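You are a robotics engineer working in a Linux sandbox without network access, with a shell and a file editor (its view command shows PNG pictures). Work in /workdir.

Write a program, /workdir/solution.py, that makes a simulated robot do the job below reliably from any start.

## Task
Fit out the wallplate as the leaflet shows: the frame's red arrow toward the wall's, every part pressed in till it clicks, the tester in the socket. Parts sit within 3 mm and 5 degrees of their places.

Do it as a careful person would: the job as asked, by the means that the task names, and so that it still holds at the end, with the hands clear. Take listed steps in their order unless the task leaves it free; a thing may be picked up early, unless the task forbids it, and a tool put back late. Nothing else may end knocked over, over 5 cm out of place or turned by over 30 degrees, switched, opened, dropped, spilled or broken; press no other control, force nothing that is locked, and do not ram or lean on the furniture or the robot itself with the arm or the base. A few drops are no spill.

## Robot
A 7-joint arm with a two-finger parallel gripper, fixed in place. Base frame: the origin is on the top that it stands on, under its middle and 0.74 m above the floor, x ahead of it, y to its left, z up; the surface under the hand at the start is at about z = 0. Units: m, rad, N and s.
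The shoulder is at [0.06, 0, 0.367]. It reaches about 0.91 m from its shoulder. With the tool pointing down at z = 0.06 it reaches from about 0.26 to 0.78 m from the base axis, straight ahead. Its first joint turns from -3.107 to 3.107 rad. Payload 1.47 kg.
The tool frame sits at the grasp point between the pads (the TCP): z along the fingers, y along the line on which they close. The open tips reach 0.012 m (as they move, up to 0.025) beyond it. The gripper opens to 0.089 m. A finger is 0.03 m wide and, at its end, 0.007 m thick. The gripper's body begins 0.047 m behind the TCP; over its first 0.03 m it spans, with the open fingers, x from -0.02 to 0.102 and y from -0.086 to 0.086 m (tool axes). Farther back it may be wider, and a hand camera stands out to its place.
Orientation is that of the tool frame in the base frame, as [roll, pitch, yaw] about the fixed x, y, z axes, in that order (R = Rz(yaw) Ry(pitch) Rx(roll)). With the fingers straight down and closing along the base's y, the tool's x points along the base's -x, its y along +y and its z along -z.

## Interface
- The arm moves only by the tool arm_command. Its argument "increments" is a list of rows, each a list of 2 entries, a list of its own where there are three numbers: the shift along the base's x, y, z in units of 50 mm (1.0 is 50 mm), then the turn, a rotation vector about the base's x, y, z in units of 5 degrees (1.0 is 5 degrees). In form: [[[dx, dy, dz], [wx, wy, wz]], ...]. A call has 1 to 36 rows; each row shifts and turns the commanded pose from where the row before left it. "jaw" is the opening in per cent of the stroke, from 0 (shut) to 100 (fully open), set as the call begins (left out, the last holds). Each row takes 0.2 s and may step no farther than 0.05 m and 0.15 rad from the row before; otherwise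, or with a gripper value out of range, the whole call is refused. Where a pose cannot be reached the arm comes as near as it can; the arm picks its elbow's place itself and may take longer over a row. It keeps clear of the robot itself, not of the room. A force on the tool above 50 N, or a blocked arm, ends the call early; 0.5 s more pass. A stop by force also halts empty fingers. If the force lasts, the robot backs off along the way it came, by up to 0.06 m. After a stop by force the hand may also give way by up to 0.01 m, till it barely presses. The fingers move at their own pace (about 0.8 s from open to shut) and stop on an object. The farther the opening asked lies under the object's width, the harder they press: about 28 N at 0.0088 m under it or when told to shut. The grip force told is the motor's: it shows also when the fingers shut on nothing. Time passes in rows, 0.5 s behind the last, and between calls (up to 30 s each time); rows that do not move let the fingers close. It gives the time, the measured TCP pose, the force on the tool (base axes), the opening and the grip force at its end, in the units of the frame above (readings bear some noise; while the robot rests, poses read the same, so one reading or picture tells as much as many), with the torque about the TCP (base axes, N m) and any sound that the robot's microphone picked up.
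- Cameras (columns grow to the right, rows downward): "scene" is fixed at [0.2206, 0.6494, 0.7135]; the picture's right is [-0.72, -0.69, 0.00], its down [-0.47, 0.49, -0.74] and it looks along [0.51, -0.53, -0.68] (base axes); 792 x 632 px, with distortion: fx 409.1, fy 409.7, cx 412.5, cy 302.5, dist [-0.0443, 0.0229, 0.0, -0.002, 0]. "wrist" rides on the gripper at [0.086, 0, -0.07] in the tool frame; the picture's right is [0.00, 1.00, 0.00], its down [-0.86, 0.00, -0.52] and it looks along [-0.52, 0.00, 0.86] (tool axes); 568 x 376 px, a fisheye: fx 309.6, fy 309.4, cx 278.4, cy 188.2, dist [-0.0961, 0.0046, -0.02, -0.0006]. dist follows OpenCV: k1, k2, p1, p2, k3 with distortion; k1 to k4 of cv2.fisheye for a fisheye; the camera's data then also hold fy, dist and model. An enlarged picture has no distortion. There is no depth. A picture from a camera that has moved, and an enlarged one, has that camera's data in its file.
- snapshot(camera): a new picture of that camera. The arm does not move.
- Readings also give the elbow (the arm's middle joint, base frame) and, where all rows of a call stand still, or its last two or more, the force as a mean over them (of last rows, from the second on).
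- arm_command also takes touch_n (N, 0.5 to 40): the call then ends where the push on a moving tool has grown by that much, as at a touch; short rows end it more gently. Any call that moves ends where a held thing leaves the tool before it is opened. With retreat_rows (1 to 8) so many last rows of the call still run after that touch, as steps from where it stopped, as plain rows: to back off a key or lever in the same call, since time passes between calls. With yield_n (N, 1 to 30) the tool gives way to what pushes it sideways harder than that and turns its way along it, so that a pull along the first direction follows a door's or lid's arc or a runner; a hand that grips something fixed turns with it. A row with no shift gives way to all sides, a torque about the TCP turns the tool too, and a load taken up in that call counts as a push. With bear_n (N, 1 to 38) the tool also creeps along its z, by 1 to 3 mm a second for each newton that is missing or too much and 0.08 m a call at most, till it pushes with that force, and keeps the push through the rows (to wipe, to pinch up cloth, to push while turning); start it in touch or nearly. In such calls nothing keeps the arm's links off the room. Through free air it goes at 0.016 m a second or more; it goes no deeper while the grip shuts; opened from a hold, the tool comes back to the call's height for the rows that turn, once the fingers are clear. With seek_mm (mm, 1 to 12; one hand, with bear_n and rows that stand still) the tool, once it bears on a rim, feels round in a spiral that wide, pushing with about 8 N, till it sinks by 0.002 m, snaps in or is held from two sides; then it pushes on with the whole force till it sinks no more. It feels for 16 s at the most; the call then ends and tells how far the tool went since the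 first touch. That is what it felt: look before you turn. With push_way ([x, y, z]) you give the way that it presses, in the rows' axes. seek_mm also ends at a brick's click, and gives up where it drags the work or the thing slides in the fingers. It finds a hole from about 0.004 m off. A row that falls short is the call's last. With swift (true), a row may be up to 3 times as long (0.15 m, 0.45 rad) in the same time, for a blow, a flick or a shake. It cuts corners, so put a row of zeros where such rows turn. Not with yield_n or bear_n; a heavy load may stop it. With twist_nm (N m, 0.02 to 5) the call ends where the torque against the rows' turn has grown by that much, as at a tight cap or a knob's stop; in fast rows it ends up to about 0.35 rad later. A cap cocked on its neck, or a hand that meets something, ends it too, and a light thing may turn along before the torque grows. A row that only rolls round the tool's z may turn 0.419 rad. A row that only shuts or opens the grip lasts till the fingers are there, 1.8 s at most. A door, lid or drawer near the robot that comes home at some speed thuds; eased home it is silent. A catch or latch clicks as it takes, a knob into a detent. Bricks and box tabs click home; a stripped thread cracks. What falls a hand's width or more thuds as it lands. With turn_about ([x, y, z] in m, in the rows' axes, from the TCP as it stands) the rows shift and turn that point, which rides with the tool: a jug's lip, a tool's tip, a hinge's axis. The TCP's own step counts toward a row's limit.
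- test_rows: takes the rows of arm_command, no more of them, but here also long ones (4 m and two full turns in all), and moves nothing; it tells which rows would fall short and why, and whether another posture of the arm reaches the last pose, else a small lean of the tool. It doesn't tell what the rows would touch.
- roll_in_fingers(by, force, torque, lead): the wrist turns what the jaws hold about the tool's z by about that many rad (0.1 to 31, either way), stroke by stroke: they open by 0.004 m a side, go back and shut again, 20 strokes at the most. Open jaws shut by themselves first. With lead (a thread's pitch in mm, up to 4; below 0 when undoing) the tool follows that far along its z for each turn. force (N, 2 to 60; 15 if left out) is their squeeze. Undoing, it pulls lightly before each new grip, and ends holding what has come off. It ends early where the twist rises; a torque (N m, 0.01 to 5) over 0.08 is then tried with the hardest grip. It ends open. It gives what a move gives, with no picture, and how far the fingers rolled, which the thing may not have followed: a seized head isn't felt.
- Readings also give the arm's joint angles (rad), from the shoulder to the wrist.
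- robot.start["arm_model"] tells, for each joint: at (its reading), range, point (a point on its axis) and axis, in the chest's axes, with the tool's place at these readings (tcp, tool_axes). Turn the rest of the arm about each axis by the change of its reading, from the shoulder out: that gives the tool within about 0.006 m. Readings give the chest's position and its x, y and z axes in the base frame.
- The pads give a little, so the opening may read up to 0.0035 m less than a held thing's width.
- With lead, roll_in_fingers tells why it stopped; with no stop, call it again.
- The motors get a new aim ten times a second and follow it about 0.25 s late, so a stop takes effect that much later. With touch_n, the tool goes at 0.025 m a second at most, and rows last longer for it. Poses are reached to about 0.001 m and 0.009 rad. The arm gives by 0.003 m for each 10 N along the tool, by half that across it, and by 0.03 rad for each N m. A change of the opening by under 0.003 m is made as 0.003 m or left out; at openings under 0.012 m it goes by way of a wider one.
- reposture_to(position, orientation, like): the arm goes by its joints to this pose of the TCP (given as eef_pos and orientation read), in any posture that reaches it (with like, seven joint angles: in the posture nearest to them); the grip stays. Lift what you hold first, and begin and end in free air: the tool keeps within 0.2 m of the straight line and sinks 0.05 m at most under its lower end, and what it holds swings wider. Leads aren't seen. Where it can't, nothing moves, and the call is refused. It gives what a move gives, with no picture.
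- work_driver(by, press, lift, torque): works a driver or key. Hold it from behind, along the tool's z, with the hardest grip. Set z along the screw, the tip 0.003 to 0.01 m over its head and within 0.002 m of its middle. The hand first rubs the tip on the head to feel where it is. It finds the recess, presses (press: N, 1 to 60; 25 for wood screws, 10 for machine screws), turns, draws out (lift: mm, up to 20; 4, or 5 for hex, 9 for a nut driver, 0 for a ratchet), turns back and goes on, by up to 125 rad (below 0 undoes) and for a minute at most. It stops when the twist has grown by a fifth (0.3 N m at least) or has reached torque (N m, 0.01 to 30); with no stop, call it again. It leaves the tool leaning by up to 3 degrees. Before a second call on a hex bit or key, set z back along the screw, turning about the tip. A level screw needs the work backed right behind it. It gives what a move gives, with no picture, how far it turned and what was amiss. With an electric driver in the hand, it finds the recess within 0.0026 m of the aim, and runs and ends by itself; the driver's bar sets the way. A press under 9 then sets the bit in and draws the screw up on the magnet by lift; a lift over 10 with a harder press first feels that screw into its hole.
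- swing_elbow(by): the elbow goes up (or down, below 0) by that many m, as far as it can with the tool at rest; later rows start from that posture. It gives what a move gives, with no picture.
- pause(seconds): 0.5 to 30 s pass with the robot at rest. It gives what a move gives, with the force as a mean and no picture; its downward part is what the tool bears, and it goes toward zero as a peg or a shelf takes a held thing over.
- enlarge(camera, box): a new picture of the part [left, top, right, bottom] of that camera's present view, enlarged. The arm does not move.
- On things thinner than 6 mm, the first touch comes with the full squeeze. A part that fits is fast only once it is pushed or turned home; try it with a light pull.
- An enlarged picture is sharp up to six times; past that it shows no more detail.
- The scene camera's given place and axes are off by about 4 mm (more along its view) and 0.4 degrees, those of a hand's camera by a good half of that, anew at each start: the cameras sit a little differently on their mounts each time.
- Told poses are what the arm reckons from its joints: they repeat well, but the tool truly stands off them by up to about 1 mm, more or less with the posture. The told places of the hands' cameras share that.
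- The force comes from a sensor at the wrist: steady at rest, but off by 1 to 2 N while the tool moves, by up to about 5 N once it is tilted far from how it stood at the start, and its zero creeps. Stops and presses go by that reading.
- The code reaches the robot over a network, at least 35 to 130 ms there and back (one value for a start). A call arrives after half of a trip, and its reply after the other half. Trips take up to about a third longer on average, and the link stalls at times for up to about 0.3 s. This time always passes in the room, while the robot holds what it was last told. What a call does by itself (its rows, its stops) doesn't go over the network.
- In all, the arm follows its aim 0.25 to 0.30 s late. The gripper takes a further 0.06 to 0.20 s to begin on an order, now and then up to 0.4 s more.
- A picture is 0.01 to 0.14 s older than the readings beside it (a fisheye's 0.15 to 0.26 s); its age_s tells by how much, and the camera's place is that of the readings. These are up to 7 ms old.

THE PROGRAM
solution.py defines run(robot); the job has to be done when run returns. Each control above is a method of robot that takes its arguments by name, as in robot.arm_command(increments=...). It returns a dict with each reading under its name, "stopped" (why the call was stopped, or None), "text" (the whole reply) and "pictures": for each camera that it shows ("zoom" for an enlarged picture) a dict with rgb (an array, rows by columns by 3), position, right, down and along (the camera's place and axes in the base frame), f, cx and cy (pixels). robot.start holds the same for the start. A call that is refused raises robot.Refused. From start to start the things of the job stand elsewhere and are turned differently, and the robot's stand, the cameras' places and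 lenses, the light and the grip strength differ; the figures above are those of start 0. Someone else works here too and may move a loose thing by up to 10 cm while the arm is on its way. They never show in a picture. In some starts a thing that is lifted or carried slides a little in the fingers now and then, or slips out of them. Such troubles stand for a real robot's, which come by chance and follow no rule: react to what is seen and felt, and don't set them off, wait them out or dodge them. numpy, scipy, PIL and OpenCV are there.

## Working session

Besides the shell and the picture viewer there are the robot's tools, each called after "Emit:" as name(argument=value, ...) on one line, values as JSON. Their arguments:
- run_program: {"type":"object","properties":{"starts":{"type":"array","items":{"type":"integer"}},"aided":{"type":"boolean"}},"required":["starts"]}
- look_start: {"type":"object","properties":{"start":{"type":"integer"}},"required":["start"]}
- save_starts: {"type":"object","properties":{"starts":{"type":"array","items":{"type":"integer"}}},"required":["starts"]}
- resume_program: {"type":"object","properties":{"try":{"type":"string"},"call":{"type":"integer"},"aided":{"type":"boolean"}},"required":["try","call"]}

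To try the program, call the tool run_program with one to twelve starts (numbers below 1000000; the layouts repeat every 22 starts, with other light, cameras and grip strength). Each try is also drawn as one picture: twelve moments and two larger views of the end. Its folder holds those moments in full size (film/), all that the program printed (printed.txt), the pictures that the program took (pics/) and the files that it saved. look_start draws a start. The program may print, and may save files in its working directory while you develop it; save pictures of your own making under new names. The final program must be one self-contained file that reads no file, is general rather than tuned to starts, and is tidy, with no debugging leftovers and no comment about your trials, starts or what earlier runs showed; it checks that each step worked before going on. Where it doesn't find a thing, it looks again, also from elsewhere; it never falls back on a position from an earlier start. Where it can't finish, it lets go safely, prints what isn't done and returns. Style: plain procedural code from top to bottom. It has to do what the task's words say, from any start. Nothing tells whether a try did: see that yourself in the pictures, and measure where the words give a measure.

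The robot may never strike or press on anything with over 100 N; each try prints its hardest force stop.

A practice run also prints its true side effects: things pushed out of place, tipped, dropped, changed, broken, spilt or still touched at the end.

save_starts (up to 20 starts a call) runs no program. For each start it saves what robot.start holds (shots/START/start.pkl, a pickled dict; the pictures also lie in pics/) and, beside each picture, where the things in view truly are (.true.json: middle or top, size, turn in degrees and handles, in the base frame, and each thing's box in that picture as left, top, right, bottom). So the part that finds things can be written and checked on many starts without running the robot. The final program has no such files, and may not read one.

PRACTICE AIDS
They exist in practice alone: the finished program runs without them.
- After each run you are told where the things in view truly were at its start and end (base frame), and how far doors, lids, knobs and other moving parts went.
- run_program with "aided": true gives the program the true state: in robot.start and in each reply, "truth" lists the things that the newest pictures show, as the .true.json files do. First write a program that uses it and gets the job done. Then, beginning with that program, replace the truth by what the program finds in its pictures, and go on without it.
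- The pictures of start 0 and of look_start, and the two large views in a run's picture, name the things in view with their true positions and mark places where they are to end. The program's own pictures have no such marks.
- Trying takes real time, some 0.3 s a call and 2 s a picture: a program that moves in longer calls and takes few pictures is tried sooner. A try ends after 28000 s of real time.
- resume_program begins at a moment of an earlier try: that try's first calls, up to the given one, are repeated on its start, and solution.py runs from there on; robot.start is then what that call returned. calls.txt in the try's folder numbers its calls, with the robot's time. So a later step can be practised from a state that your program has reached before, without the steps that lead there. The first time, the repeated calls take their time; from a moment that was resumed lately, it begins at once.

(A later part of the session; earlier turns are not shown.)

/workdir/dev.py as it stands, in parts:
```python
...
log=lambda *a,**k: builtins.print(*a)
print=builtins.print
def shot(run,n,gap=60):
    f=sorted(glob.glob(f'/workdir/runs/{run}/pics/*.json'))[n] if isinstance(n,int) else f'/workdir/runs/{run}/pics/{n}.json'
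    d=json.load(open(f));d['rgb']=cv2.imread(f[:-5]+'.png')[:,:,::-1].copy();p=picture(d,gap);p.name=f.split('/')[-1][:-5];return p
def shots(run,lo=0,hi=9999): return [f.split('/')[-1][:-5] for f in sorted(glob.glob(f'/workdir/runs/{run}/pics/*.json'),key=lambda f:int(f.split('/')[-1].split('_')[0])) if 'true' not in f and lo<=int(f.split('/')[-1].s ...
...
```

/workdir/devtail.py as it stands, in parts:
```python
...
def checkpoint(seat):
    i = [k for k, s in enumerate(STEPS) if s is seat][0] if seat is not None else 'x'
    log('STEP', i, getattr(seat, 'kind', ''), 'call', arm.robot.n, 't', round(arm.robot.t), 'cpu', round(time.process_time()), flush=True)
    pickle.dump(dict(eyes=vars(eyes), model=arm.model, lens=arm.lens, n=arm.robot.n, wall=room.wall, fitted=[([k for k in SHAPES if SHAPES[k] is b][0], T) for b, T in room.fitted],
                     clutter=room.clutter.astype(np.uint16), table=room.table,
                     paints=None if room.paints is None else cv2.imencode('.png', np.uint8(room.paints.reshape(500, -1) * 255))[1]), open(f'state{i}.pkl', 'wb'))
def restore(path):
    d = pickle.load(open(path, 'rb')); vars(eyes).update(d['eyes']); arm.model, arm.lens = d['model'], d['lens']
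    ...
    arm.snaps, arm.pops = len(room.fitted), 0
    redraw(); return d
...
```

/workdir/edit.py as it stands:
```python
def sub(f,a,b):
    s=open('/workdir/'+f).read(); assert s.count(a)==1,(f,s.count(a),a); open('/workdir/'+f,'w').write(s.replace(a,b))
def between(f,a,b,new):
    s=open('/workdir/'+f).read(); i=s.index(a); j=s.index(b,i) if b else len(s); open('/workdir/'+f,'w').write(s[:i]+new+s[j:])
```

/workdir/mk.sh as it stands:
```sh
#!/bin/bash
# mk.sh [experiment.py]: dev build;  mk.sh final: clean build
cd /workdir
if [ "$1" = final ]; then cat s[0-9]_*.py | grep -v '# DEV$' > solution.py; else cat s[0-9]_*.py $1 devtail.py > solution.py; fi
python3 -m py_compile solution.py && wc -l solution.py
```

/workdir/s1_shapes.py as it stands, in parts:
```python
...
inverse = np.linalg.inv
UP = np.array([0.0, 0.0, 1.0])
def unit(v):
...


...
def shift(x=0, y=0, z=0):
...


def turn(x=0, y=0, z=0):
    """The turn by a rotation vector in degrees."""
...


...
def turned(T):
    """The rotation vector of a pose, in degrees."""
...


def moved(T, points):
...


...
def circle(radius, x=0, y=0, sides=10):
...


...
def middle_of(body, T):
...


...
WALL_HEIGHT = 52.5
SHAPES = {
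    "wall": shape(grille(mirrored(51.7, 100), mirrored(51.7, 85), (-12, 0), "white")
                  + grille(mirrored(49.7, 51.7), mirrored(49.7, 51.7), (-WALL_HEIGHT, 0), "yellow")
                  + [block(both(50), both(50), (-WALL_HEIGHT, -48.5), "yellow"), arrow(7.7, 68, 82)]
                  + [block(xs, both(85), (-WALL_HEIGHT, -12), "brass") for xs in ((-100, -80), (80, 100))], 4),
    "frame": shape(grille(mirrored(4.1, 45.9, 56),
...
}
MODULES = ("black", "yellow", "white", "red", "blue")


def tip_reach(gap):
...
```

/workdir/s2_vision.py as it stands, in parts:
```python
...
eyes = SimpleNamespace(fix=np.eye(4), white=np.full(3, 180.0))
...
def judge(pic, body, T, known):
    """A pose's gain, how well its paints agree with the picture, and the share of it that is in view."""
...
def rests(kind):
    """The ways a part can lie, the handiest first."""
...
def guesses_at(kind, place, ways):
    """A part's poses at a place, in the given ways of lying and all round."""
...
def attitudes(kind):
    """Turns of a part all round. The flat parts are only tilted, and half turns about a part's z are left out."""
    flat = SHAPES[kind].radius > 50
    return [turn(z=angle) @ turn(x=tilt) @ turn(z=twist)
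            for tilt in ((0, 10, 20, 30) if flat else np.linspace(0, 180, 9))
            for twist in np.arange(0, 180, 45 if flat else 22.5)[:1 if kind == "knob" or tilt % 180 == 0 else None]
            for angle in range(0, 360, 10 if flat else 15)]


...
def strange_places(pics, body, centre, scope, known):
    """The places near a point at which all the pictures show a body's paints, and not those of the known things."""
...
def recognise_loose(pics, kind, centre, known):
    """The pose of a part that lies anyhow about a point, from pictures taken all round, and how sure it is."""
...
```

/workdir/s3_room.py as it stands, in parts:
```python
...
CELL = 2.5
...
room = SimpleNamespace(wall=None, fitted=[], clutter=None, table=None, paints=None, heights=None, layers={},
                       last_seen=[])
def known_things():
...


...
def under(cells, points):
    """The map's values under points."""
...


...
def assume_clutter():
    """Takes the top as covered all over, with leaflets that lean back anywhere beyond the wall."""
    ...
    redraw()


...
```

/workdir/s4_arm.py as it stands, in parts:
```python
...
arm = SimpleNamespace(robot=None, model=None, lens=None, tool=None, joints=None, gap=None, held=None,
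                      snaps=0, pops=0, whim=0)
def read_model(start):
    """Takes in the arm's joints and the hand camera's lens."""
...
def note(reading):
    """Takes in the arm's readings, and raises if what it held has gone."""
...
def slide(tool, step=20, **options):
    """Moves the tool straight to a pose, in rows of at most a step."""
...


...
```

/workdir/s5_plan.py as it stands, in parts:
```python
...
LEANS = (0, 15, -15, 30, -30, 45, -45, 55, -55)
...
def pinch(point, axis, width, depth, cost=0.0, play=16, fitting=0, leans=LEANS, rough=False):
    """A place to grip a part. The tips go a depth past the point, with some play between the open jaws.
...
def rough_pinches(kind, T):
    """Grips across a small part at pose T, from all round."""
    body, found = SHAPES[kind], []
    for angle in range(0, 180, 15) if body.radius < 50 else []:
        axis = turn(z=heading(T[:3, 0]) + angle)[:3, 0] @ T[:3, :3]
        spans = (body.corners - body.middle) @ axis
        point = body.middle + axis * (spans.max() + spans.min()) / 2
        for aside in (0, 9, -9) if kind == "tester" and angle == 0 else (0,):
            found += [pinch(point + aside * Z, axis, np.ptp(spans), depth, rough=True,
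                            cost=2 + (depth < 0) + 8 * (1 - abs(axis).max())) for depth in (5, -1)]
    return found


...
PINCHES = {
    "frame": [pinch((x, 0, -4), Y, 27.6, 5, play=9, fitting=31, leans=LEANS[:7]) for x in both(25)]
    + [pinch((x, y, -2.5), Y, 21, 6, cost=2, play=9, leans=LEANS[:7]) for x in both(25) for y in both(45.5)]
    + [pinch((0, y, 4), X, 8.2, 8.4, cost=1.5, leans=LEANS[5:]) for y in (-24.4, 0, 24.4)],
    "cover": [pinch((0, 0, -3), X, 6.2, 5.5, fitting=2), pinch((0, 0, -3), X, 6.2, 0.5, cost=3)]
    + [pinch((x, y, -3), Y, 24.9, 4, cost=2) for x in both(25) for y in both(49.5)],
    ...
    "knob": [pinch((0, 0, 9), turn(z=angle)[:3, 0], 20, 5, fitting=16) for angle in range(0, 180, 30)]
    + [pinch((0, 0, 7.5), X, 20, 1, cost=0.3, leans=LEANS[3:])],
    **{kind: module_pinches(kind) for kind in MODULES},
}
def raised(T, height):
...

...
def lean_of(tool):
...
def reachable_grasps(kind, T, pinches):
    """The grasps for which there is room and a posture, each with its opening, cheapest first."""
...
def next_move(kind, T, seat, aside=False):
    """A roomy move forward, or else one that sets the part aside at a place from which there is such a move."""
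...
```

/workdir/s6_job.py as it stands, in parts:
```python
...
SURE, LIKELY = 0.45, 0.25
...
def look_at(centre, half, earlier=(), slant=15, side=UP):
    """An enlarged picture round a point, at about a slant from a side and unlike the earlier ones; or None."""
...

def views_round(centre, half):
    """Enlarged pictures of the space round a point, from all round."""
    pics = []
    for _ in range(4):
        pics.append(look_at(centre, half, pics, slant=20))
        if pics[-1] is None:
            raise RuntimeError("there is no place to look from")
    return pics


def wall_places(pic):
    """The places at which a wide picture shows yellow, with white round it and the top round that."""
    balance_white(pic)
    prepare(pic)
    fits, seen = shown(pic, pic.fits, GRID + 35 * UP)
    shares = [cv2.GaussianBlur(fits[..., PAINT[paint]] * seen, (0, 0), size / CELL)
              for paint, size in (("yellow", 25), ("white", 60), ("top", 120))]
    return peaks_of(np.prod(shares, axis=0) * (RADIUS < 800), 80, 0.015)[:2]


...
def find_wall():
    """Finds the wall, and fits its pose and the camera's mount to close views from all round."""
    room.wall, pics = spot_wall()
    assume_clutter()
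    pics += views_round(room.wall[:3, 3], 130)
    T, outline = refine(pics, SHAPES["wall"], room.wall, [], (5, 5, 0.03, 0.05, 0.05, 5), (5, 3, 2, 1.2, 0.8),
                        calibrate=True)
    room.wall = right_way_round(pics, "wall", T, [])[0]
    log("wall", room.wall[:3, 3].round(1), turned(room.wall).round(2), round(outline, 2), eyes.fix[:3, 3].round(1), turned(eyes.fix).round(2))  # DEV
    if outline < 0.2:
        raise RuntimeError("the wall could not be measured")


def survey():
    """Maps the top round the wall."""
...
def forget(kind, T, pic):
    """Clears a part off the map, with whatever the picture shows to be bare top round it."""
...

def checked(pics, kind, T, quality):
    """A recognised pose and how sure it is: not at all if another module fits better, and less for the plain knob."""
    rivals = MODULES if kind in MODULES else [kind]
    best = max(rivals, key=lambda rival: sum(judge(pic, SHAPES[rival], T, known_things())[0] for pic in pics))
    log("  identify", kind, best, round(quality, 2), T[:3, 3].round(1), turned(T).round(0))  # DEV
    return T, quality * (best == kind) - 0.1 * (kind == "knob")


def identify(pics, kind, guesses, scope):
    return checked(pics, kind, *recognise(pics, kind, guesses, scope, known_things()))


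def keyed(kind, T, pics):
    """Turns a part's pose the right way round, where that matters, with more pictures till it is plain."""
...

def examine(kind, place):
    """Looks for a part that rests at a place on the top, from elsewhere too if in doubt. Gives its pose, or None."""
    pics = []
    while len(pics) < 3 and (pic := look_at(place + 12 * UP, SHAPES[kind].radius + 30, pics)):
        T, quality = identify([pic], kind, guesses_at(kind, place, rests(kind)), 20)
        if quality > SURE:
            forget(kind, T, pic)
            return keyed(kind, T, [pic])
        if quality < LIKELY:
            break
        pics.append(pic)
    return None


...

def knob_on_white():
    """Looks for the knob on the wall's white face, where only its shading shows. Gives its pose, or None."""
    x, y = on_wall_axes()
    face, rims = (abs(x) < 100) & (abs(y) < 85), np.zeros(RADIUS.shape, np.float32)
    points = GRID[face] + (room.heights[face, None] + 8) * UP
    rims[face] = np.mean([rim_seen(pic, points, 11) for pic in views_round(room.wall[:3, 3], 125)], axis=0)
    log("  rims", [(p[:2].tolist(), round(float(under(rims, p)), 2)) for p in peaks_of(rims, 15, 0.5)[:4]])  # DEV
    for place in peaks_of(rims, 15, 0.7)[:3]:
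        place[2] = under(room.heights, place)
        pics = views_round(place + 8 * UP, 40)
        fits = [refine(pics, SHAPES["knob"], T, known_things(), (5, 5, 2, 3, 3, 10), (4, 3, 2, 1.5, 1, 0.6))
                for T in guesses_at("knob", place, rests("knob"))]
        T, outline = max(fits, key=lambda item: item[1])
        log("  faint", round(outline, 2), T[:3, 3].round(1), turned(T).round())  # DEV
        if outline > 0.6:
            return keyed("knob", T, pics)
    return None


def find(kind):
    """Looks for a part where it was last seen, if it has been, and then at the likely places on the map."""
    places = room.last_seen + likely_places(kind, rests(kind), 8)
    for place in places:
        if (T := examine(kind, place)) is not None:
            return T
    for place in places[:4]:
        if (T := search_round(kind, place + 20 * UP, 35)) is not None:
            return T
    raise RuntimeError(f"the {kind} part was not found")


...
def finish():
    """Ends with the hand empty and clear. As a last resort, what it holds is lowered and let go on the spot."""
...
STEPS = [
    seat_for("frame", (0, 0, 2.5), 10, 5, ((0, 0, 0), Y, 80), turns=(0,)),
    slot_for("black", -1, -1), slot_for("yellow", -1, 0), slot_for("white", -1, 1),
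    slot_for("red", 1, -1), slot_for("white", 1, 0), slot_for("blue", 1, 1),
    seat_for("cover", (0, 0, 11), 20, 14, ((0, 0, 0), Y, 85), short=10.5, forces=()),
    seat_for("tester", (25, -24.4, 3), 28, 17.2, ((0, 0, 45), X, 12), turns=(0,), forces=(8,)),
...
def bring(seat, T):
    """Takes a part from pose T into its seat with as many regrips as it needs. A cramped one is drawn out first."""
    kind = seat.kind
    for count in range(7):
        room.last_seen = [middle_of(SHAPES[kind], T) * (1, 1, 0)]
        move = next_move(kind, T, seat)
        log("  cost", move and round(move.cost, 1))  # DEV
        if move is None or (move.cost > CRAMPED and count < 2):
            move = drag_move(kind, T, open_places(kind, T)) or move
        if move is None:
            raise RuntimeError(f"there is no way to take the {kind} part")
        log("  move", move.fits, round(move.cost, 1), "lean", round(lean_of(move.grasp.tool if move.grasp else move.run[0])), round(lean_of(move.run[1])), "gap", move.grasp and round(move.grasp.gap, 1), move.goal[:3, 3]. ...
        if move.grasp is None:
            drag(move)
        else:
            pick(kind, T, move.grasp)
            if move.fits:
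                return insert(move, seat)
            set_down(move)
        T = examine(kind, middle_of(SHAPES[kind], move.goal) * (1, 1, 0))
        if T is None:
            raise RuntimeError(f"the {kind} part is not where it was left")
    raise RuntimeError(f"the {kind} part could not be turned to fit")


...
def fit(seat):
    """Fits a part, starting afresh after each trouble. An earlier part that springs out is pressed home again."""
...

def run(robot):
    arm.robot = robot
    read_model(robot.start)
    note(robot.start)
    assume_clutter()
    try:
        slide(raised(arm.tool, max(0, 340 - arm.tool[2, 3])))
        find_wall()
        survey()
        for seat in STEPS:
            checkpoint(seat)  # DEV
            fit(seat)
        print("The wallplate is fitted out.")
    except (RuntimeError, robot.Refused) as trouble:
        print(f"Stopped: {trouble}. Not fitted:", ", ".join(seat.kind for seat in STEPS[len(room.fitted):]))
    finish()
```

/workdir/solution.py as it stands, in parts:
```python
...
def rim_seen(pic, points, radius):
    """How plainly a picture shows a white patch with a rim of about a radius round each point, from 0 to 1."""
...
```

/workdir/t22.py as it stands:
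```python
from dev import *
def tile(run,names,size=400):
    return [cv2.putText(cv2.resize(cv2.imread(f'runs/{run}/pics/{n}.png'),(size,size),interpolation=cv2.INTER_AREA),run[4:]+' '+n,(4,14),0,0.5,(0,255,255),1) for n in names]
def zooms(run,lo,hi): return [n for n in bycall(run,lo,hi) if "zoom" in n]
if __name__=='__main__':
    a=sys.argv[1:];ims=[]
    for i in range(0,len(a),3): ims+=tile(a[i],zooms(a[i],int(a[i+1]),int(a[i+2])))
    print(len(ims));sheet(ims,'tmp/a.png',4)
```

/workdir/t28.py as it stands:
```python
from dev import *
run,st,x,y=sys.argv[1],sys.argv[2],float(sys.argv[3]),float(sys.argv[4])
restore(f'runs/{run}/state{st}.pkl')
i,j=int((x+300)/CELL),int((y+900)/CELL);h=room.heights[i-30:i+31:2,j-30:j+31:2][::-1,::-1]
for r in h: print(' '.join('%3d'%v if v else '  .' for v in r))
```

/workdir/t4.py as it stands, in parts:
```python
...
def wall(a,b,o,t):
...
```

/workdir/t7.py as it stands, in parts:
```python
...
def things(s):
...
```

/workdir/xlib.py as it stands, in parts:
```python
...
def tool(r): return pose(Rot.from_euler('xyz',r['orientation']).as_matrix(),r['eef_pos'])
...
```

```bash
cd /workdir && python3 t22.py 024_start1 1005 1035; sed -n 1000,1040p runs/024_start1/calls.txt | tr '\n' ';'; grep -h "identify knob" runs/02[0-4]_*/log.txt | awk '$4>0.4 && $4<0.8' | tr -s ' ' | cut -c20-
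```

```text
7
1000 1550.3 s pause;1001 1550.4 s snapshot;1002 1551.7 s reposture_to;1003 1552.8 s pause;1004 1552.9 s snapshot;1005 1556.7 s reposture_to;1006 1557.8 s pause;1007 1557.9 s enlarge;1008 1560.6 s reposture_to;1009 1562.1 s reposture_to;1010 1563.7 s reposture_to;1011 1565.2 s reposture_to;1012 1566.3 s pause;1013 1566.4 s enlarge;1014 1568.2 s reposture_to;1015 1570.3 s reposture_to;1016 1571.4 s pause;1017 1571.5 s enlarge;1018 1574.2 s reposture_to;1019 1575.8 s reposture_to;1020 1576.8 s pause;1021 1576.9 s enlarge;1022 1579.9 s reposture_to;1023 1581.3 s reposture_to;1024 1582.4 s pause;1025 1582.4 s enlarge;1026 1585.3 s reposture_to;1027 1587.0 s reposture_to;1028 1588.1 s pause;1029 1588.2 s enlarge;1030 1589.6 s reposture_to;1031 1592.0 s reposture_to;1032 1593.4 s reposture_to;1033 1594.5 s pause;1034 1594.6 s enlarge;1035 1596.3 s reposture_to;1036 1597.8 s reposture_to;1037 1599.0 s reposture_to;1038 1600.0 s reposture_to;1039 1601.1 s pause;1040 1601.2 s enlarge; 0.68 [ 326. -139.9 0.1] [ 0. -0. -10.]
 0.71 [344.9 -18.4 0.1] [0. 0. 9.]
 0.73 [ 56.3 -188.8 0.1] [ 0. -0. 5.]
 0.57 [543.8 139.8 64.6] [ 6. 4. 171.]
 0.45 [ 127.9 -135.6 10.1] [85. 38. 38.]
 0.49 [498.6 154.2 58.9] [ 31. 78. 116.]
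 0.74 [561.8 53.3 10.1] [91. 6. 6.]
 0.64 [561.7 53.6 10.1] [91. 6. 6.]
 0.79 [494.4 149.4 66.9] [ -2. -1. -15.]
 0.55 [396.5 -61.3 10.1] [90. 16. 16.]
 0.53 [541.9 110.5 72.3] [69. 30. 43.]
 0.54 [541. 111.3 75.2] [81. 34. 36.]
 0.55 [446.4 292.7 10.1] [ 29. -112. -110.]
 0.45 [ 740.4 -443.2 10.1] [ 8. 125. 122.]
 0.53 [ 48.6 -221. 10.1] [ 67. -75. -74.]
 0.41 [ 753.2 -444.1 10.1] [ 6. -125. -123.]
 0.41 [ 746. -443.6 10.1] [ 3. 127. 125.]
 0.6 [ 75.6 -227.8 10.1] [74. 63. 62.]
 0.41 [ 74.5 -232.3 10.1] [ 35. -108. -106.]
 0.45 [ 40.1 -207.7 40.2] [18. 1. 62.]
 0.48 [ 40.5 -210.6 10.1] [ 74. -63. -62.]
 0.48 [ 740.6 -443.5 10.1] [ 8. 124. 122.]
 0.43 [ 47.3 -227.6 36.2] [40. 15. 1.]
 0.41 [ 753.8 -444.2 10.1] [ 5. -126. -124.]
 0.69 [ 144.4 -495.5 73.3] [ 82. -22. -38.]
 0.74 [ 19.8 -409.7 10.1] [ 67. -75. -74.]
 0.54 [ 19.6 -408.9 10.1] [ 67. -75. -74.]
 0.56 [514.2 158.2 72.9] [ 22. -120. -117.]
 0.5 [514.9 158.3 73.1] [ 22. -122. -114.]
 0.47 [514.5 157.7 73.1] [ 16. -118. -120.]
 0.65 [584.1 163.3 63.8] [ 1. -10. -25.]
```

View /workdir/tmp/a.png

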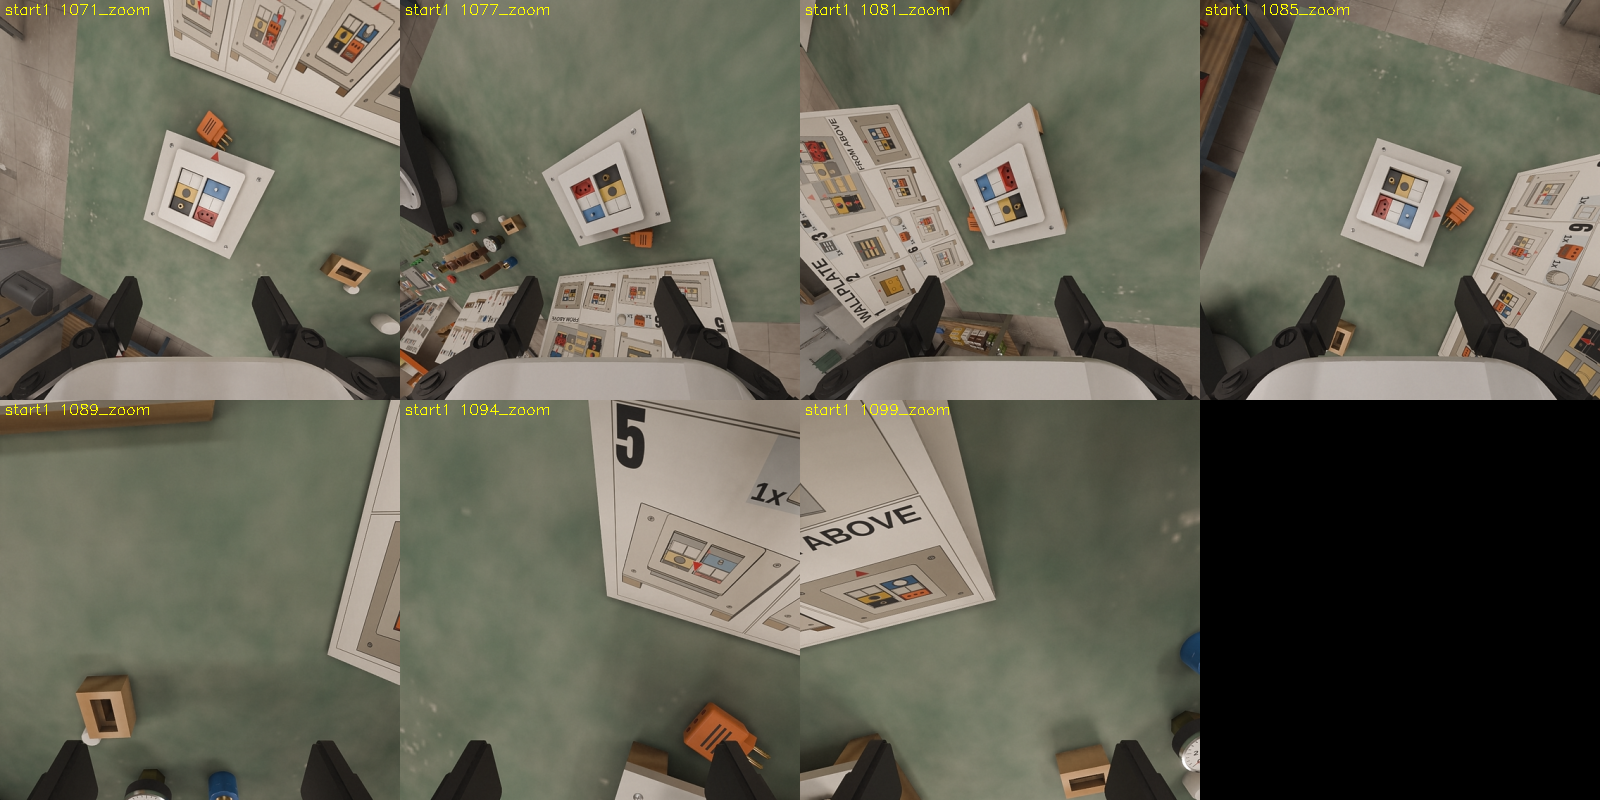

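```bash
cd /workdir && cat > t43.py <<'E'
from dev import *
import re
def test(run,step,kind,names,gap=88.8):
    restore(f'runs/{run}/state{step}.pkl')
    pics=[shot(run,n,gap) for n in names]
    t=time.time()
    T,q=recognise_loose(pics,kind,room.wall[:3,3]+10*UP,known_things())
    print(run,step,kind,round(q,2),(inverse(room.wall)@T)[:3,3].round(1),turned(inverse(room.wall)@T).round(),np.round(np.mean([judge(p,SHAPES[kind],T,known_things()) for p in pics],0),2),round(time.time()-t,1))
test('024_start1',7,'cover',['1071_zoom','1077_zoom','1081_zoom','1085_zoom'])
# every retry's round of views at the wall
for run in sorted(glob.glob('runs/02[014]_*')):
    run=run[5:]
    L=open(f'runs/{run}/log.txt').read()
    steps=[(int(a),k,int(c)) for a,k,c in re.findall(r'STEP (\d) (\w+) call (\d+)',L)]
    calls=[(int(l.split()[0]),l.split()[-1]) for l in open(f'runs/{run}/calls.txt') if l.split()[-1] in ('enlarge','snapshot')]
    names=[n for n in shots(run) if not n.startswith('000')]
    for i in range(1,len(calls)-4):
        if calls[i][1]=='snapshot' and calls[i+1][1]=='enlarge' and steps and calls[i][0]>steps[0][2]:
            st=[s for s in steps if s[2]<calls[i][0]][-1]
            if st[0] in (0,6,7): test(run,st[0],'frame' if st[0]==0 else 'cover',names[i+1:i+5])
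E
python3 t43.py
```

```text
024_start1 7 cover 0.59 [-1.5  0.6 16.6] [-0. -0. -0.] [614.46   0.98   1.  ] 5.6
020_start12 0 frame 0.0 [61.  19.5 50.9] [ -45.   -5. -164.] [-2983.08     0.52     1.  ] 5.3
020_start12 6 cover 0.0 [ 21.5 -14.3 -73.4] [-20. -22.   5.] [0. 0. 0.] 4.1
020_start15 0 frame 0.0 [ 13.9 -19.3 -76.9] [-22. -24. -83.] [0. 0. 0.] 4.5
020_start15 0 frame 0.0 [ 46.6 -16.8 -84. ] [  0. -33. -88.] [0.63 0.17 0.  ] 4.3
020_start15 0 frame 0.0 [ 46.4 -17.  -83.4] [  0. -33. -88.] [0.19 0.12 0.  ] 4.1
020_start15 0 frame 0.0 [ 46.3 -18.1 -84.9] [ -3. -34. -97.] [0.48 0.17 0.  ] 4.1
020_start15 0 frame 0.0 [ 46.6 -16.9 -83.2] [  0. -33. -88.] [0.63 0.17 0.  ] 4.4
020_start15 0 frame 0.0 [ 16.  -20.  -76.7] [-22. -24. -83.] [0. 0. 0.] 4.7
020_start15 0 frame 0.0 [ 46.1 -18.1 -84.2] [ -3. -34. -97.] [0.48 0.19 0.  ] 5.6
020_start15 0 frame 0.0 [ 46.7 -15.8 -75.4] [  0. -33. -88.] [0. 0. 0.] 5.2
020_start15 0 frame 0.0 [ 46.5 -16.9 -83.4] [  0. -33. -88.] [0.46 0.17 0.  ] 5.1
021_start10 0 frame 0.59 [-0.1 -3.7  8.8] [-6. -0. -1.] [2207.83    0.92    1.  ] 5.6
021_start10 6 cover 0.0 [ -7.9   9.5 104. ] [ 30.  -3. -10.] [-2354.82     0.65     1.  ] 5.0
021_start11 0 frame 0.0 [-23.4  16.3 116.5] [ 32. -21. 130.] [-2843.77     0.13     0.36] 6.1
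021_start19 0 frame 0.52 [0.  0.2 3.9] [ 0. -0.  0.] [2248.6     0.91    0.99] 7.3
021_start2 6 cover 0.0 [-26.8 -17.1 -49. ] [ 33.  33. 174.] [0. 0. 0.] 5.2
021_start2 7 cover 0.52 [  3.9 -30.1  20.4] [9. 1. 0.] [1807.41    0.99    1.  ] 7.4
021_start3 0 frame 0.0 [-21.9  17.4 117.8] [ 27. -31. 160.] [-2306.3      0.29     0.33] 7.4
021_start4 7 cover 0.5 [-16.6  15.5  21.8] [-8. -3.  3.] [2025.46    0.99    1.  ] 7.1
021_start5 7 cover 0.6 [-43.6 -14.1  18. ] [-0. -4. -0.] [1770.47    0.99    1.  ] 6.9
021_start9 0 frame 0.59 [-0.3 -1.2  8.5] [-6. -1.  1.] [2113.92    0.91    1.  ] 6.4
021_start9 6 cover 0.0 [ 27.8   0.7 -91.9] [ -1. -30.  -5.] [0. 0. 0.] 4.4
021_start9 6 cover 0.0 [ 2.8 -7.   0.6] [-1. -8. 12.] [-106.61    0.97    0.46] 4.4
024_start0 6 cover 0.0 [  7.1   2.7 -17.4] [-18.   0.  -0.] [-83.83   0.73   0.07] 5.5
024_start1 7 cover 0.59 [-1.5  0.6 16.6] [-0. -0. -0.] [614.46   0.98   1.  ] 4.9
024_start1 7 cover 0.55 [-1.4  0.3 16.7] [ 0.  0. -0.] [499.99   0.98   1.  ] 4.8
024_start1 7 cover 0.51 [-1.7 -0.  17.1] [ -0.  -1. 180.] [462.68   0.98   1.  ] 4.6
024_start1 7 cover 0.55 [-1.7  0.2 16.7] [ -0.  -0. 180.] [656.26   0.98   1.  ] 5.3
024_start25 0 frame 0.0 [ 13.7  73.6 -15.5] [ 18. -29.  77.] [-1739.55     0.03     0.22] 6.0
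024_start28 6 cover 0.0 [ 22.4   0.1 -74.5] [  1. -20.   5.] [0. 0. 0.] 4.1
024_start8 0 frame 0.0 [  31.3   -1.2 -103.2] [ -0. -33. -88.] [0. 0. 0.] 5.5
```

```bash
cd /workdir && python3 t28.py 024_start28 9 322 -79.5; cat > t44.py <<'E'
from dev import *
run='024_start28'
restore(f'runs/{run}/state9.pkl')
pic=shot(run,'735_zoom',88.8)
T=shift(322,-79.5,0.1)@turn(z=-6)
forget('knob',T,pic)
arm.joints=np.array([0,0,0,1.5,0,1.5,0.]);arm.gap=60
i,j=int((322+300)/CELL),int((-79.5+900)/CELL);h=room.heights[i-16:i+17,j-16:j+17][::-1,::-1]
for r in h: print(' '.join('%3d'%v if v else '  .' for v in r))
def show():
    o=reachable_grasps('knob',T,PINCHES['knob'])
    print([(round(g.cost,1),round(lean_of(g.tool)),g.gap,g.pinch.point.round(1).tolist()) for g in o[:5]])
    mv=next_move('knob',T,STEPS[9]);print(mv.fits,mv.cost,lean_of(mv.grasp.tool),mv.grasp.pinch)
show()
PINCHES['knob']+=[pinch(moved(turn(z=angle),np.array([[0,8,9]]))[0], turn(z=angle)[:3, 0], 20, 5, cost=1.5) for angle in range(0, 360, 15)]
show()
E
python3 t44.py
```

```text
  .   .   .   .   .   .   .   .   .   .   .   .   .   .   .   .   .   .   .   .   .   .   .   .   .   .   .   .   .   .   .
  .   .   .   .   .   .   .   .   .   .   .   .   .   .   .   .   .   .   .   .   .   .   .   .   .   .   .   .   .   .   .
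  .   .   .   .   .   .   .   .   .   .   .   .   .   .   .   .   .   .   .   .   .   .   .   .   .   .   .   .   .   .   .
  .   .   .   .   .   .   .   .   .   .   .   .   .   .   .   .   .   .   .   .   .   .   .   .   .   .   .   .   .   .   .
  .   .   .   .   .   .   .   .   .   .   .   .   .   .   .   .   .   .   .   .   .   .   .   .   .   .   .   .   .   .   .
  .   .   .   .   .   .   .   .   .   .   .   .   .   .   .   .   .   .   .   .   .   .   .   .   .   .   .   .   .   .   .
  .   .   .   .   .   .   .   .   .   .   .   .   .   .   .   .   .   .   .   .   .   .   .   .   .   .   .   .   .   .   .
  .   .   .   .   .   .   .   .   .   .   .   .   .   .   .   .   .   .   .   .   .   .   .   .   .   .   .   .   .   .   .
  .   .   .   .   .   .   .   .   .   .   .   .   .   .   .   .   .   .   .   .   .   .   .   .   .   .   .   .   .   .   .
  .   .   .   .   .   .   .   .   .   .   .   .   .   .   .   .   .   .   .   .   .   .   .   .   .   .   .   .   .   .   .
  .   .   .   .   .   .   .   .   .   .   .   .   .   .   .   .   .   .   .   .   .   .   .   .   .   .   .   .   .   .   .
  .   .   .   .   .   .   .   .   .   .   .   .   .   .   .   .   .   .   .   .   .   .   .   .   .   .   .   .   .   .   .
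  .   .   .   .   .   .   .   .   .   .   .   .   .   .   .   .   .   .   .   .   .   .   .   .   .   .   .   .   .   .   .
  .   .   .   .   .   .   .   .  50  50  40   .   .  12  32  26  21   .   .   .   .   .   .   .   .   .   .   .   .   .   .
  .   .   .   .   .   .   .  65  65  50  50  50  40  40  32  26  26  16   .   .   .   .   .   .   .   .   .   .   .   .   .
  .   .   .   .   .   .  65  65  65  65  50  50  50  40  32  32  26  16   .   .   .   .   .   .   .   .   .   .   .   .   .
  .   .   .   .   .  65  80  80  65  65  65  50  50  40  32  26  21   .   .   .   .   .   .   .   .   .   .   .   .   .   .
  .   .   .   .  50  65  65  65  65  65  65  50  50  40  40  21   .   .   .   .   .   .   .   .   .   .   .   .   .   .   .
  .   .   .   .  50  50  65  65  65  65  65  65  80  65  65  40   .   .   .   .   .   .   .   .   .   .   .   .   .   .   .
  .   .   .   .  40  50  50  65  65  80  80  80  80  65  65  50  32   .   .   .   .   .   .   .   .   .   .   .   .   .   .
  .   .   .   .   .  40  50  50  65  65  80  80  65  65  50  50  40   .   .   .   .   .   .   .   .   .   .   .   .   .   .
  .   .   .   .   .   .  40  50  65  65  65  65  65  50  50  40   .   .   .   .   .   .   .   .   .   .   .   .   .   .   .
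  .   .   .   .   .   .   .  40  50  50  65  65  50  50  40   .   .   .   .   .   .   .   .   .   .   .   .   .   .   .   .
  .   .   .   .   .   .   .  32  40  50  50  50  50  40   .   .   .   .   .   .   .   .   .   .   .   .   .   .   .   .   .
  .   .   .   .   .   .   .   .  32  40  50  50  40   .   .   .   .   .   .   .   .   .   .   .   .   .   .   .   .   .   .
  .   .   .   .   .   .   .   .   .   .  40  40   .   .   .   .   .   .   .   .   .   .   .   .   .   .   .   .   .   .   .
  .   .   .   .   .   .   .   .   .   .   .   .   .   .   .   .   .   .   .   .   .   .   .   .   .   .   .   .   .   .   .
  .   .   .   .   .   .   .   .   .   .   .   .   .   .   .   .   .   .   .   .   .   .   .   .   .   .   .   .   .   .   .
  .   .   .   .   .   .   .   .   .   .   .   .   .   .   .   .   .   .   .   .   .   .   .   .   .   .   .   .   .   .   .
  .   .   .   .   .   .   .   .   .   .   .   .   .   .   .   .   .   .   .   .   .   .   .   .   .   .   .   .   .   .  16
  .   .   .   .   .   .   .   .   .   .   .   .   .   .   .   .   .   .   .   .   .   .   .   .   .   .   .   .   . 100  80
  .   .   .   .   .   .   .   .   .   .   .   .   .   .   .   .   .   .   .   .   .   .   .   .   .   .   .   .   .   .   .   .   .
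  .   .   .   .   .   .   .   .   .   .   .   .   .   .   .   .   .   .   .   .   .   .   .   .   .   .   .   .   .   .   .   .   .
  .   .   .   .   .   .   .   .   .   .   .   .   .   .   .   .   .   .   .   .   .   .   .   .   .   .   .   .   .   .   .   .   .
  .   .   .   .   .   .   .   .   .   .   .   .   .   .   .   .   .   .   .   .   .   .   .   .   .   .   .   .   .   .   .   .   .
  .   .   .   .   .   .   .   .   .   .   .   .   .   .   .   .   .   .   .   .   .   .   .   .   .   .   .   .   .   .   .   .   .
  .   .   .   .   .   .   .   .   .   .   .   .   .   .   .   .   .   .   .   .   .   .   .   .   .   .   .   .   .   .   .   .   .
  .   .   .   .   .   .   .   .   .   .   .   .   .   .   .   .   .   .   .   .   .   .   .   .   .   .   .   .   .   .   .   .   .
  .   .   .   .   .   .   .   .   .   .   .   .   .   .   .   .   .   .   .   .   .   .   .   .   .   .   .   .   .   .   .   .   .
  .   .   .   .   .   .   .   .   .   .   .   .   .   .   .   .   .   .   .   .   .   .   .   .   .   .   .   .   .   .   .   .   .
  .   .   .   .   .   .   .   .   .   .   .   .   .   .   .   .   .   .   .   .   .   .   .   .   .   .   .   .   .   .   .   .   .
  .   .   .   .   .   .   .   .   .   .   .   .   .   .   .   .   .   .   .   .   .   .   .   .   .   .   .   .   .   .   .   .   .
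  .   .   .   .   .   .   .   .   .   .   .   .   .   .   .   .   .   .   .   .   .   .   .   .   .   .   .   .   .   .   .   .   .
  .   .  50  50  50   .   .   .   .   .   .   .   .   .   .   .   .   .   .   .   .   .   .   .   .   .   .   .   .   .   .   .   .
  .  50  50  50  50  50   .   .   .   .   .   .   .   .   .   .   .   .   .   .   .   .   .   .   .   .   .   .   .   .   .   .   .
 65  65  65  50  50  50  50   .   .   .   .   .   .   .   .   .   .   .   .   .   .   .   .   .   .   .   .   .   .   .   .   .   .
 65  65  65  65  65  50  50  50   .   .   .   .   .   .   .   .   .   .   .   .   .   .   .   .   .   .   .   .   .   .   .   .   .
 65  65  65  65  65  65  50  50  50   .   .   .   .   .   .   .   .   .   .   .   .   .   .   .   .   .   .   .   .   .   .   .   .
 65  65  65  65  65  65  65  50  50   .   .   .   .   .   .   .   .   .   .   .   .   .   .   .   .   .   .   .   .   .   .   .   .
 80  65  65  65  65  65  65  50  50   .   .   .   .   .   .   .   .   .   .   .   .   .   .   .   .   .   .   .   .   .   .   .   .
 80  65  65  65  65  65  65  50  50   .   .   .   .   .   .   .   .   .   .   .   .   .   .   .   .   .   .   .   .   .   .   .   .
 65  65  65  65  65  65  65  50  50  50   .   .   .   .   .   .   .   .   .   .   .   .   .   .   .   .   .   .   .   .   .   .   .
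 65  65  65  65  65  65  65  65  50  50  50   .   .   .   .   .   .   .   .   .   .   .   .   .   .   .   .   .   .   .   .   .   .
 65  65  65  65  65  65  65  65  65  80  80  80   .   .   .   .   .   .   .   .   .   .   .   .   .   .   .   .   .   .   .   .   .
 65  65  65  80  80  80  80  80  80  80  80  80  65  65  65  50   .   .   .   .   .   .   .   .   .   .   .   .   .   .   .   .   .
 65  65  65  80  80  80  80  80  80  80  80  65  65  65  65  50  50   .   .   .   .   .   .   .   .   .   .   .   .   .   .   .   .
 65  65  65  65  80  80  80  80  80  80  65  65  65  65  50  50  50  40   .   .   .   .   .   .   .   .   .   .   .   .   .   .   .
 50  65  65  65  65  80  80  80  80  65  65  65  65  50  50  50  50  40  40   .   .   .   .   .   .   .   .   .   .   .   .   .   .
 50  50  65  65  65  65  80  80  65  65  65  65  50  50  50  50  40  40   .   .   .   .   .   .   .   .   .   .   .   .   .   .   .
 50  50  65  65  65  65  65  65  65  65  65  65  50  50  50  40  40   .   .   .   .   .   .   .   .   .   .   .   .   .   .   .   .
 40  50  50  65  65  65  65  65  65  65  65  50  50  50  40  40   .   .   .   .   .   .   .   .   .   .   .   .   .   .   .   .   .
 40  40  50  50  50  65  65  65  65  65  50  50  50  40  40   .   .   .   .   .   .   .   .   .   .   .   .   .   .   .   .   .   .
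 40  40  40  50  50  50  65  65  65  50  50  50  40  40   .   .   .   .   .   .   .   .   .   .   .   .   .   .   .   .   .   .   .
 32  40  40  40  50  50  50  50  50  50  50  40  40   .   .   .   .   .   .   .   .   .   .   .   .   .   .   .   .   .   .   .   .
[]
False 10.548392583509631 45.701133755495384 namespace(point=array([0.  , 0.  , 7.45]), axis=array([0.5      , 0.8660254, 0.       ]), width=np.float64(20.08934228643912), depth=-1, cost=np.float64(4.071796769724492), play=16, fitting=0, leans=(0, 15, -15, 30, -30, 45, -45, 55, -55), rough=True)
[(np.float64(2.8), 15, 30, [5.7, -5.7, 9.0]), (np.float64(3.8), 15, 30, [5.7, -5.7, 9.0]), (np.float64(4.5), 45, 30, [5.7, -5.7, 9.0]), (np.float64(4.8), 15, 27, [6.9, -4.0, 9.0]), (np.float64(5.0), 30, 27, [6.9, -4.0, 9.0])]
False 3.4730063303080865 14.999999999999996 namespace(point=array([ 5.65685425, -5.65685425,  9.        ]), axis=array([-0.70710678, -0.70710678,  0.        ]), width=20, depth=5, cost=1.5, play=16, fitting=0, leans=(0, 15, -15, 30, -30, 45, -45, 55, -55), rough=False)
```

```bash
cd /workdir && python3 - <<'E'
from edit import *
sub('s5_plan.py','''    + [pinch((0, 0, 7.5), X, 20, 1, cost=0.3, leans=LEANS[3:])],''','''    + [pinch((0, 0, 7.5), X, 20, 1, cost=0.3, leans=LEANS[3:])]
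    + [pinch((x, y, 9), unit((-y, x, 0)), 20, 5, cost=1.5, leans=LEANS[:5]) for x, y in circle(8, sides=24)],''')
between('s6_job.py','def views_round(centre, half):','def wall_places','''def views_round(centre, half):
    """Enlarged pictures of the space round a point, from all round; none if there is no place to look from."""
    pics = []
    while len(pics) < 4 and (pic := look_at(centre, half, pics, slant=20)):
        pics.append(pic)
    return pics if len(pics) > 2 else []


''')
between('s6_job.py','def checked(pics','def identify(','''def checked(pics, kind, T, quality):
    """A recognised pose and how sure it is: not at all if another module fits better.

    The large parts have no lookalikes, while the plain knob has many, most of all down among the other things.
    """
    rivals = MODULES if kind in MODULES else [kind]
    best = max(rivals, key=lambda rival: sum(judge(pic, SHAPES[rival], T, known_things())[0] for pic in pics))
    log("  identify", kind, best, round(quality, 2), T[:3, 3].round(1), turned(T).round(0))  # DEV
    bias = {"frame": 0.08, "cover": 0.08, "knob": -0.1 if under(room.heights, T[:3, 3]) < 0 else -0.27}.get(kind, 0)
    return T, quality * (best == kind) + bias


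'''.replace('-0.1 if under(room.heights, T[:3, 3]) < 0 else -0.27','-0.1 if T[2, 3] > WALL_HEIGHT - 3 else -0.27'))
between('s6_job.py','def examine(kind, place):','def knob_on_white','''def examine(kind, places):
    """Looks for a part that rests on the top at each place, from elsewhere too if in doubt. Gives its pose, or None."""
    for place in places:
        pics = []
        while len(pics) < 3 and (pic := look_at(place + 12 * UP, SHAPES[kind].radius + 30, pics)):
            T, quality = identify([pic], kind, guesses_at(kind, place, rests(kind)), 20)
            if quality > SURE:
                forget(kind, T, pic)
                return keyed(kind, T, [pic])
            if quality < LIKELY:
                break
            pics.append(pic)
    return None


def search_round(kind, centre, scope):
    """Looks from all round for a part that may have fallen anyhow near a point. Gives its pose, or None.

    A large part that lies squarely on the wall changes few of its paints, so it is tried at the point itself too.
    """
    body = SHAPES[kind]
    if pics := views_round(centre, body.radius + scope):
        for place in [*strange_places(pics, body, centre, scope, known_things())] + [centre] * (kind in LARGE):
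            T, quality = checked(pics, kind, *recognise_loose(pics, kind, place, known_things()))
            if quality > SURE:
                forget(kind, T, pics[0])
                return keyed(kind, T, pics)
    return None


''')
sub('s6_job.py','''    for place in places:
        if (T := examine(kind, place)) is not None:
            return T
    for place in places[:4]:''','''    if (T := examine(kind, places)) is not None:
        return T
    for place in places[:4]:''')
sub('s6_job.py','''        T = examine(kind, middle_of(SHAPES[kind], move.goal) * (1, 1, 0))
''','''        way = np.linspace(middle_of(SHAPES[kind], move.goal) * (1, 1, 0), room.last_seen[0], 4)
        T = examine(kind, way[:1] if move.grasp else way)
''')
sub('s6_job.py','''    bias = {"frame": 0.08, "cover": 0.08, "knob": -0.1 if T[2, 3] > WALL_HEIGHT - 3 else -0.27}.get(kind, 0)
    return T, quality * (best == kind) + bias
''','''    doubt = (0.1 if T[2, 3] > WALL_HEIGHT - 3 else 0.27) * (kind == "knob")
    return T, quality * (best == kind) + 0.08 * (kind in LARGE) - doubt
''')
sub('s1_shapes.py','''MODULES = ("black", "yellow", "white", "red", "blue")
''','''MODULES = ("black", "yellow", "white", "red", "blue")
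LARGE = ("frame", "cover")
''')
sub('s2_vision.py','''The flat parts are only tilted, and half turns about a part's z are left out."""
    flat = SHAPES[kind].radius > 50
''','''The large parts are only tilted, and half turns about a part's z are left out."""
    flat = kind in LARGE
''')
sub('s5_plan.py','''range(0, 180, 15) if body.radius < 50 else []''','''range(0, 180, 15) if kind not in LARGE else []''')
between('s6_job.py','def run(robot):',None,'''def get_bearings():
    """Finds the wall and maps the top round it, starting afresh after a trouble."""
    for attempt in range(3):
        room.wall, eyes.fix, arm.whim = None, np.eye(4), attempt / 2
        assume_clutter()
        try:
            slide(raised(arm.tool, max(0, 340 - arm.tool[2, 3])))
            find_wall()
            return survey()
        except (RuntimeError, arm.robot.Refused) as trouble:
            print(f"Trouble with the wall: {trouble}.")
    raise RuntimeError("the wall was not found")


def run(robot):
    arm.robot = robot
    read_model(robot.start)
    note(robot.start)
    try:
        get_bearings()
        for seat in STEPS:
            checkpoint(seat)  # DEV
            fit(seat)
        print("The wallplate is fitted out.")
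    except (RuntimeError, robot.Refused) as trouble:
        print(f"Stopped: {trouble}. Not fitted:", ", ".join(seat.kind for seat in STEPS[len(room.fitted):]))
    finish()
''')
E
grep -n "views_round" s6_job.py
```

```text
48:def views_round(centre, half):
85:    pics += views_round(room.wall[:3, 3], 130)
169:    if pics := views_round(centre, body.radius + scope):
183:    rims[face] = np.mean([rim_seen(pic, points, 11) for pic in views_round(room.wall[:3, 3], 125)], axis=0)
187:        pics = views_round(place + 8 * UP, 40)
210:    pics = views_round(room.wall[:3, 3], 70)
```

```bash
cd /workdir && python3 - <<'E'
from edit import *
sub('s6_job.py','''    if outline < 0.2:
        raise''','''    if outline < 0.2 or len(pics) < 4:
        raise''')
sub('s6_job.py','''np.mean([rim_seen(pic, points, 11) for pic in views_round(room.wall[:3, 3], 125)], axis=0)''','''sum(rim_seen(pic, points, 11) for pic in views_round(room.wall[:3, 3], 125)) / 4''')
sub('s6_job.py','''    while len(pics) < 4 and (pic := look_at(centre, half, pics, slant=20)):
        pics.append(pic)
    return pics if len(pics) > 2 else []''','''    while len(pics) < 4 and (pic := look_at(centre, half, pics, slant=20)):
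        pics.append(pic)
    return pics if len(pics) == 4 else []''')
sub('s6_job.py','''    pics = views_round(room.wall[:3, 3], 70)
''','''    if not (pics := views_round(room.wall[:3, 3], 70)):
        raise RuntimeError("there is no place from which to look into the wall's box")
''')
E
./mk.sh && python3 -m pyflakes solution.py 2>/dev/null | head
```

```text
1785 solution.py
```

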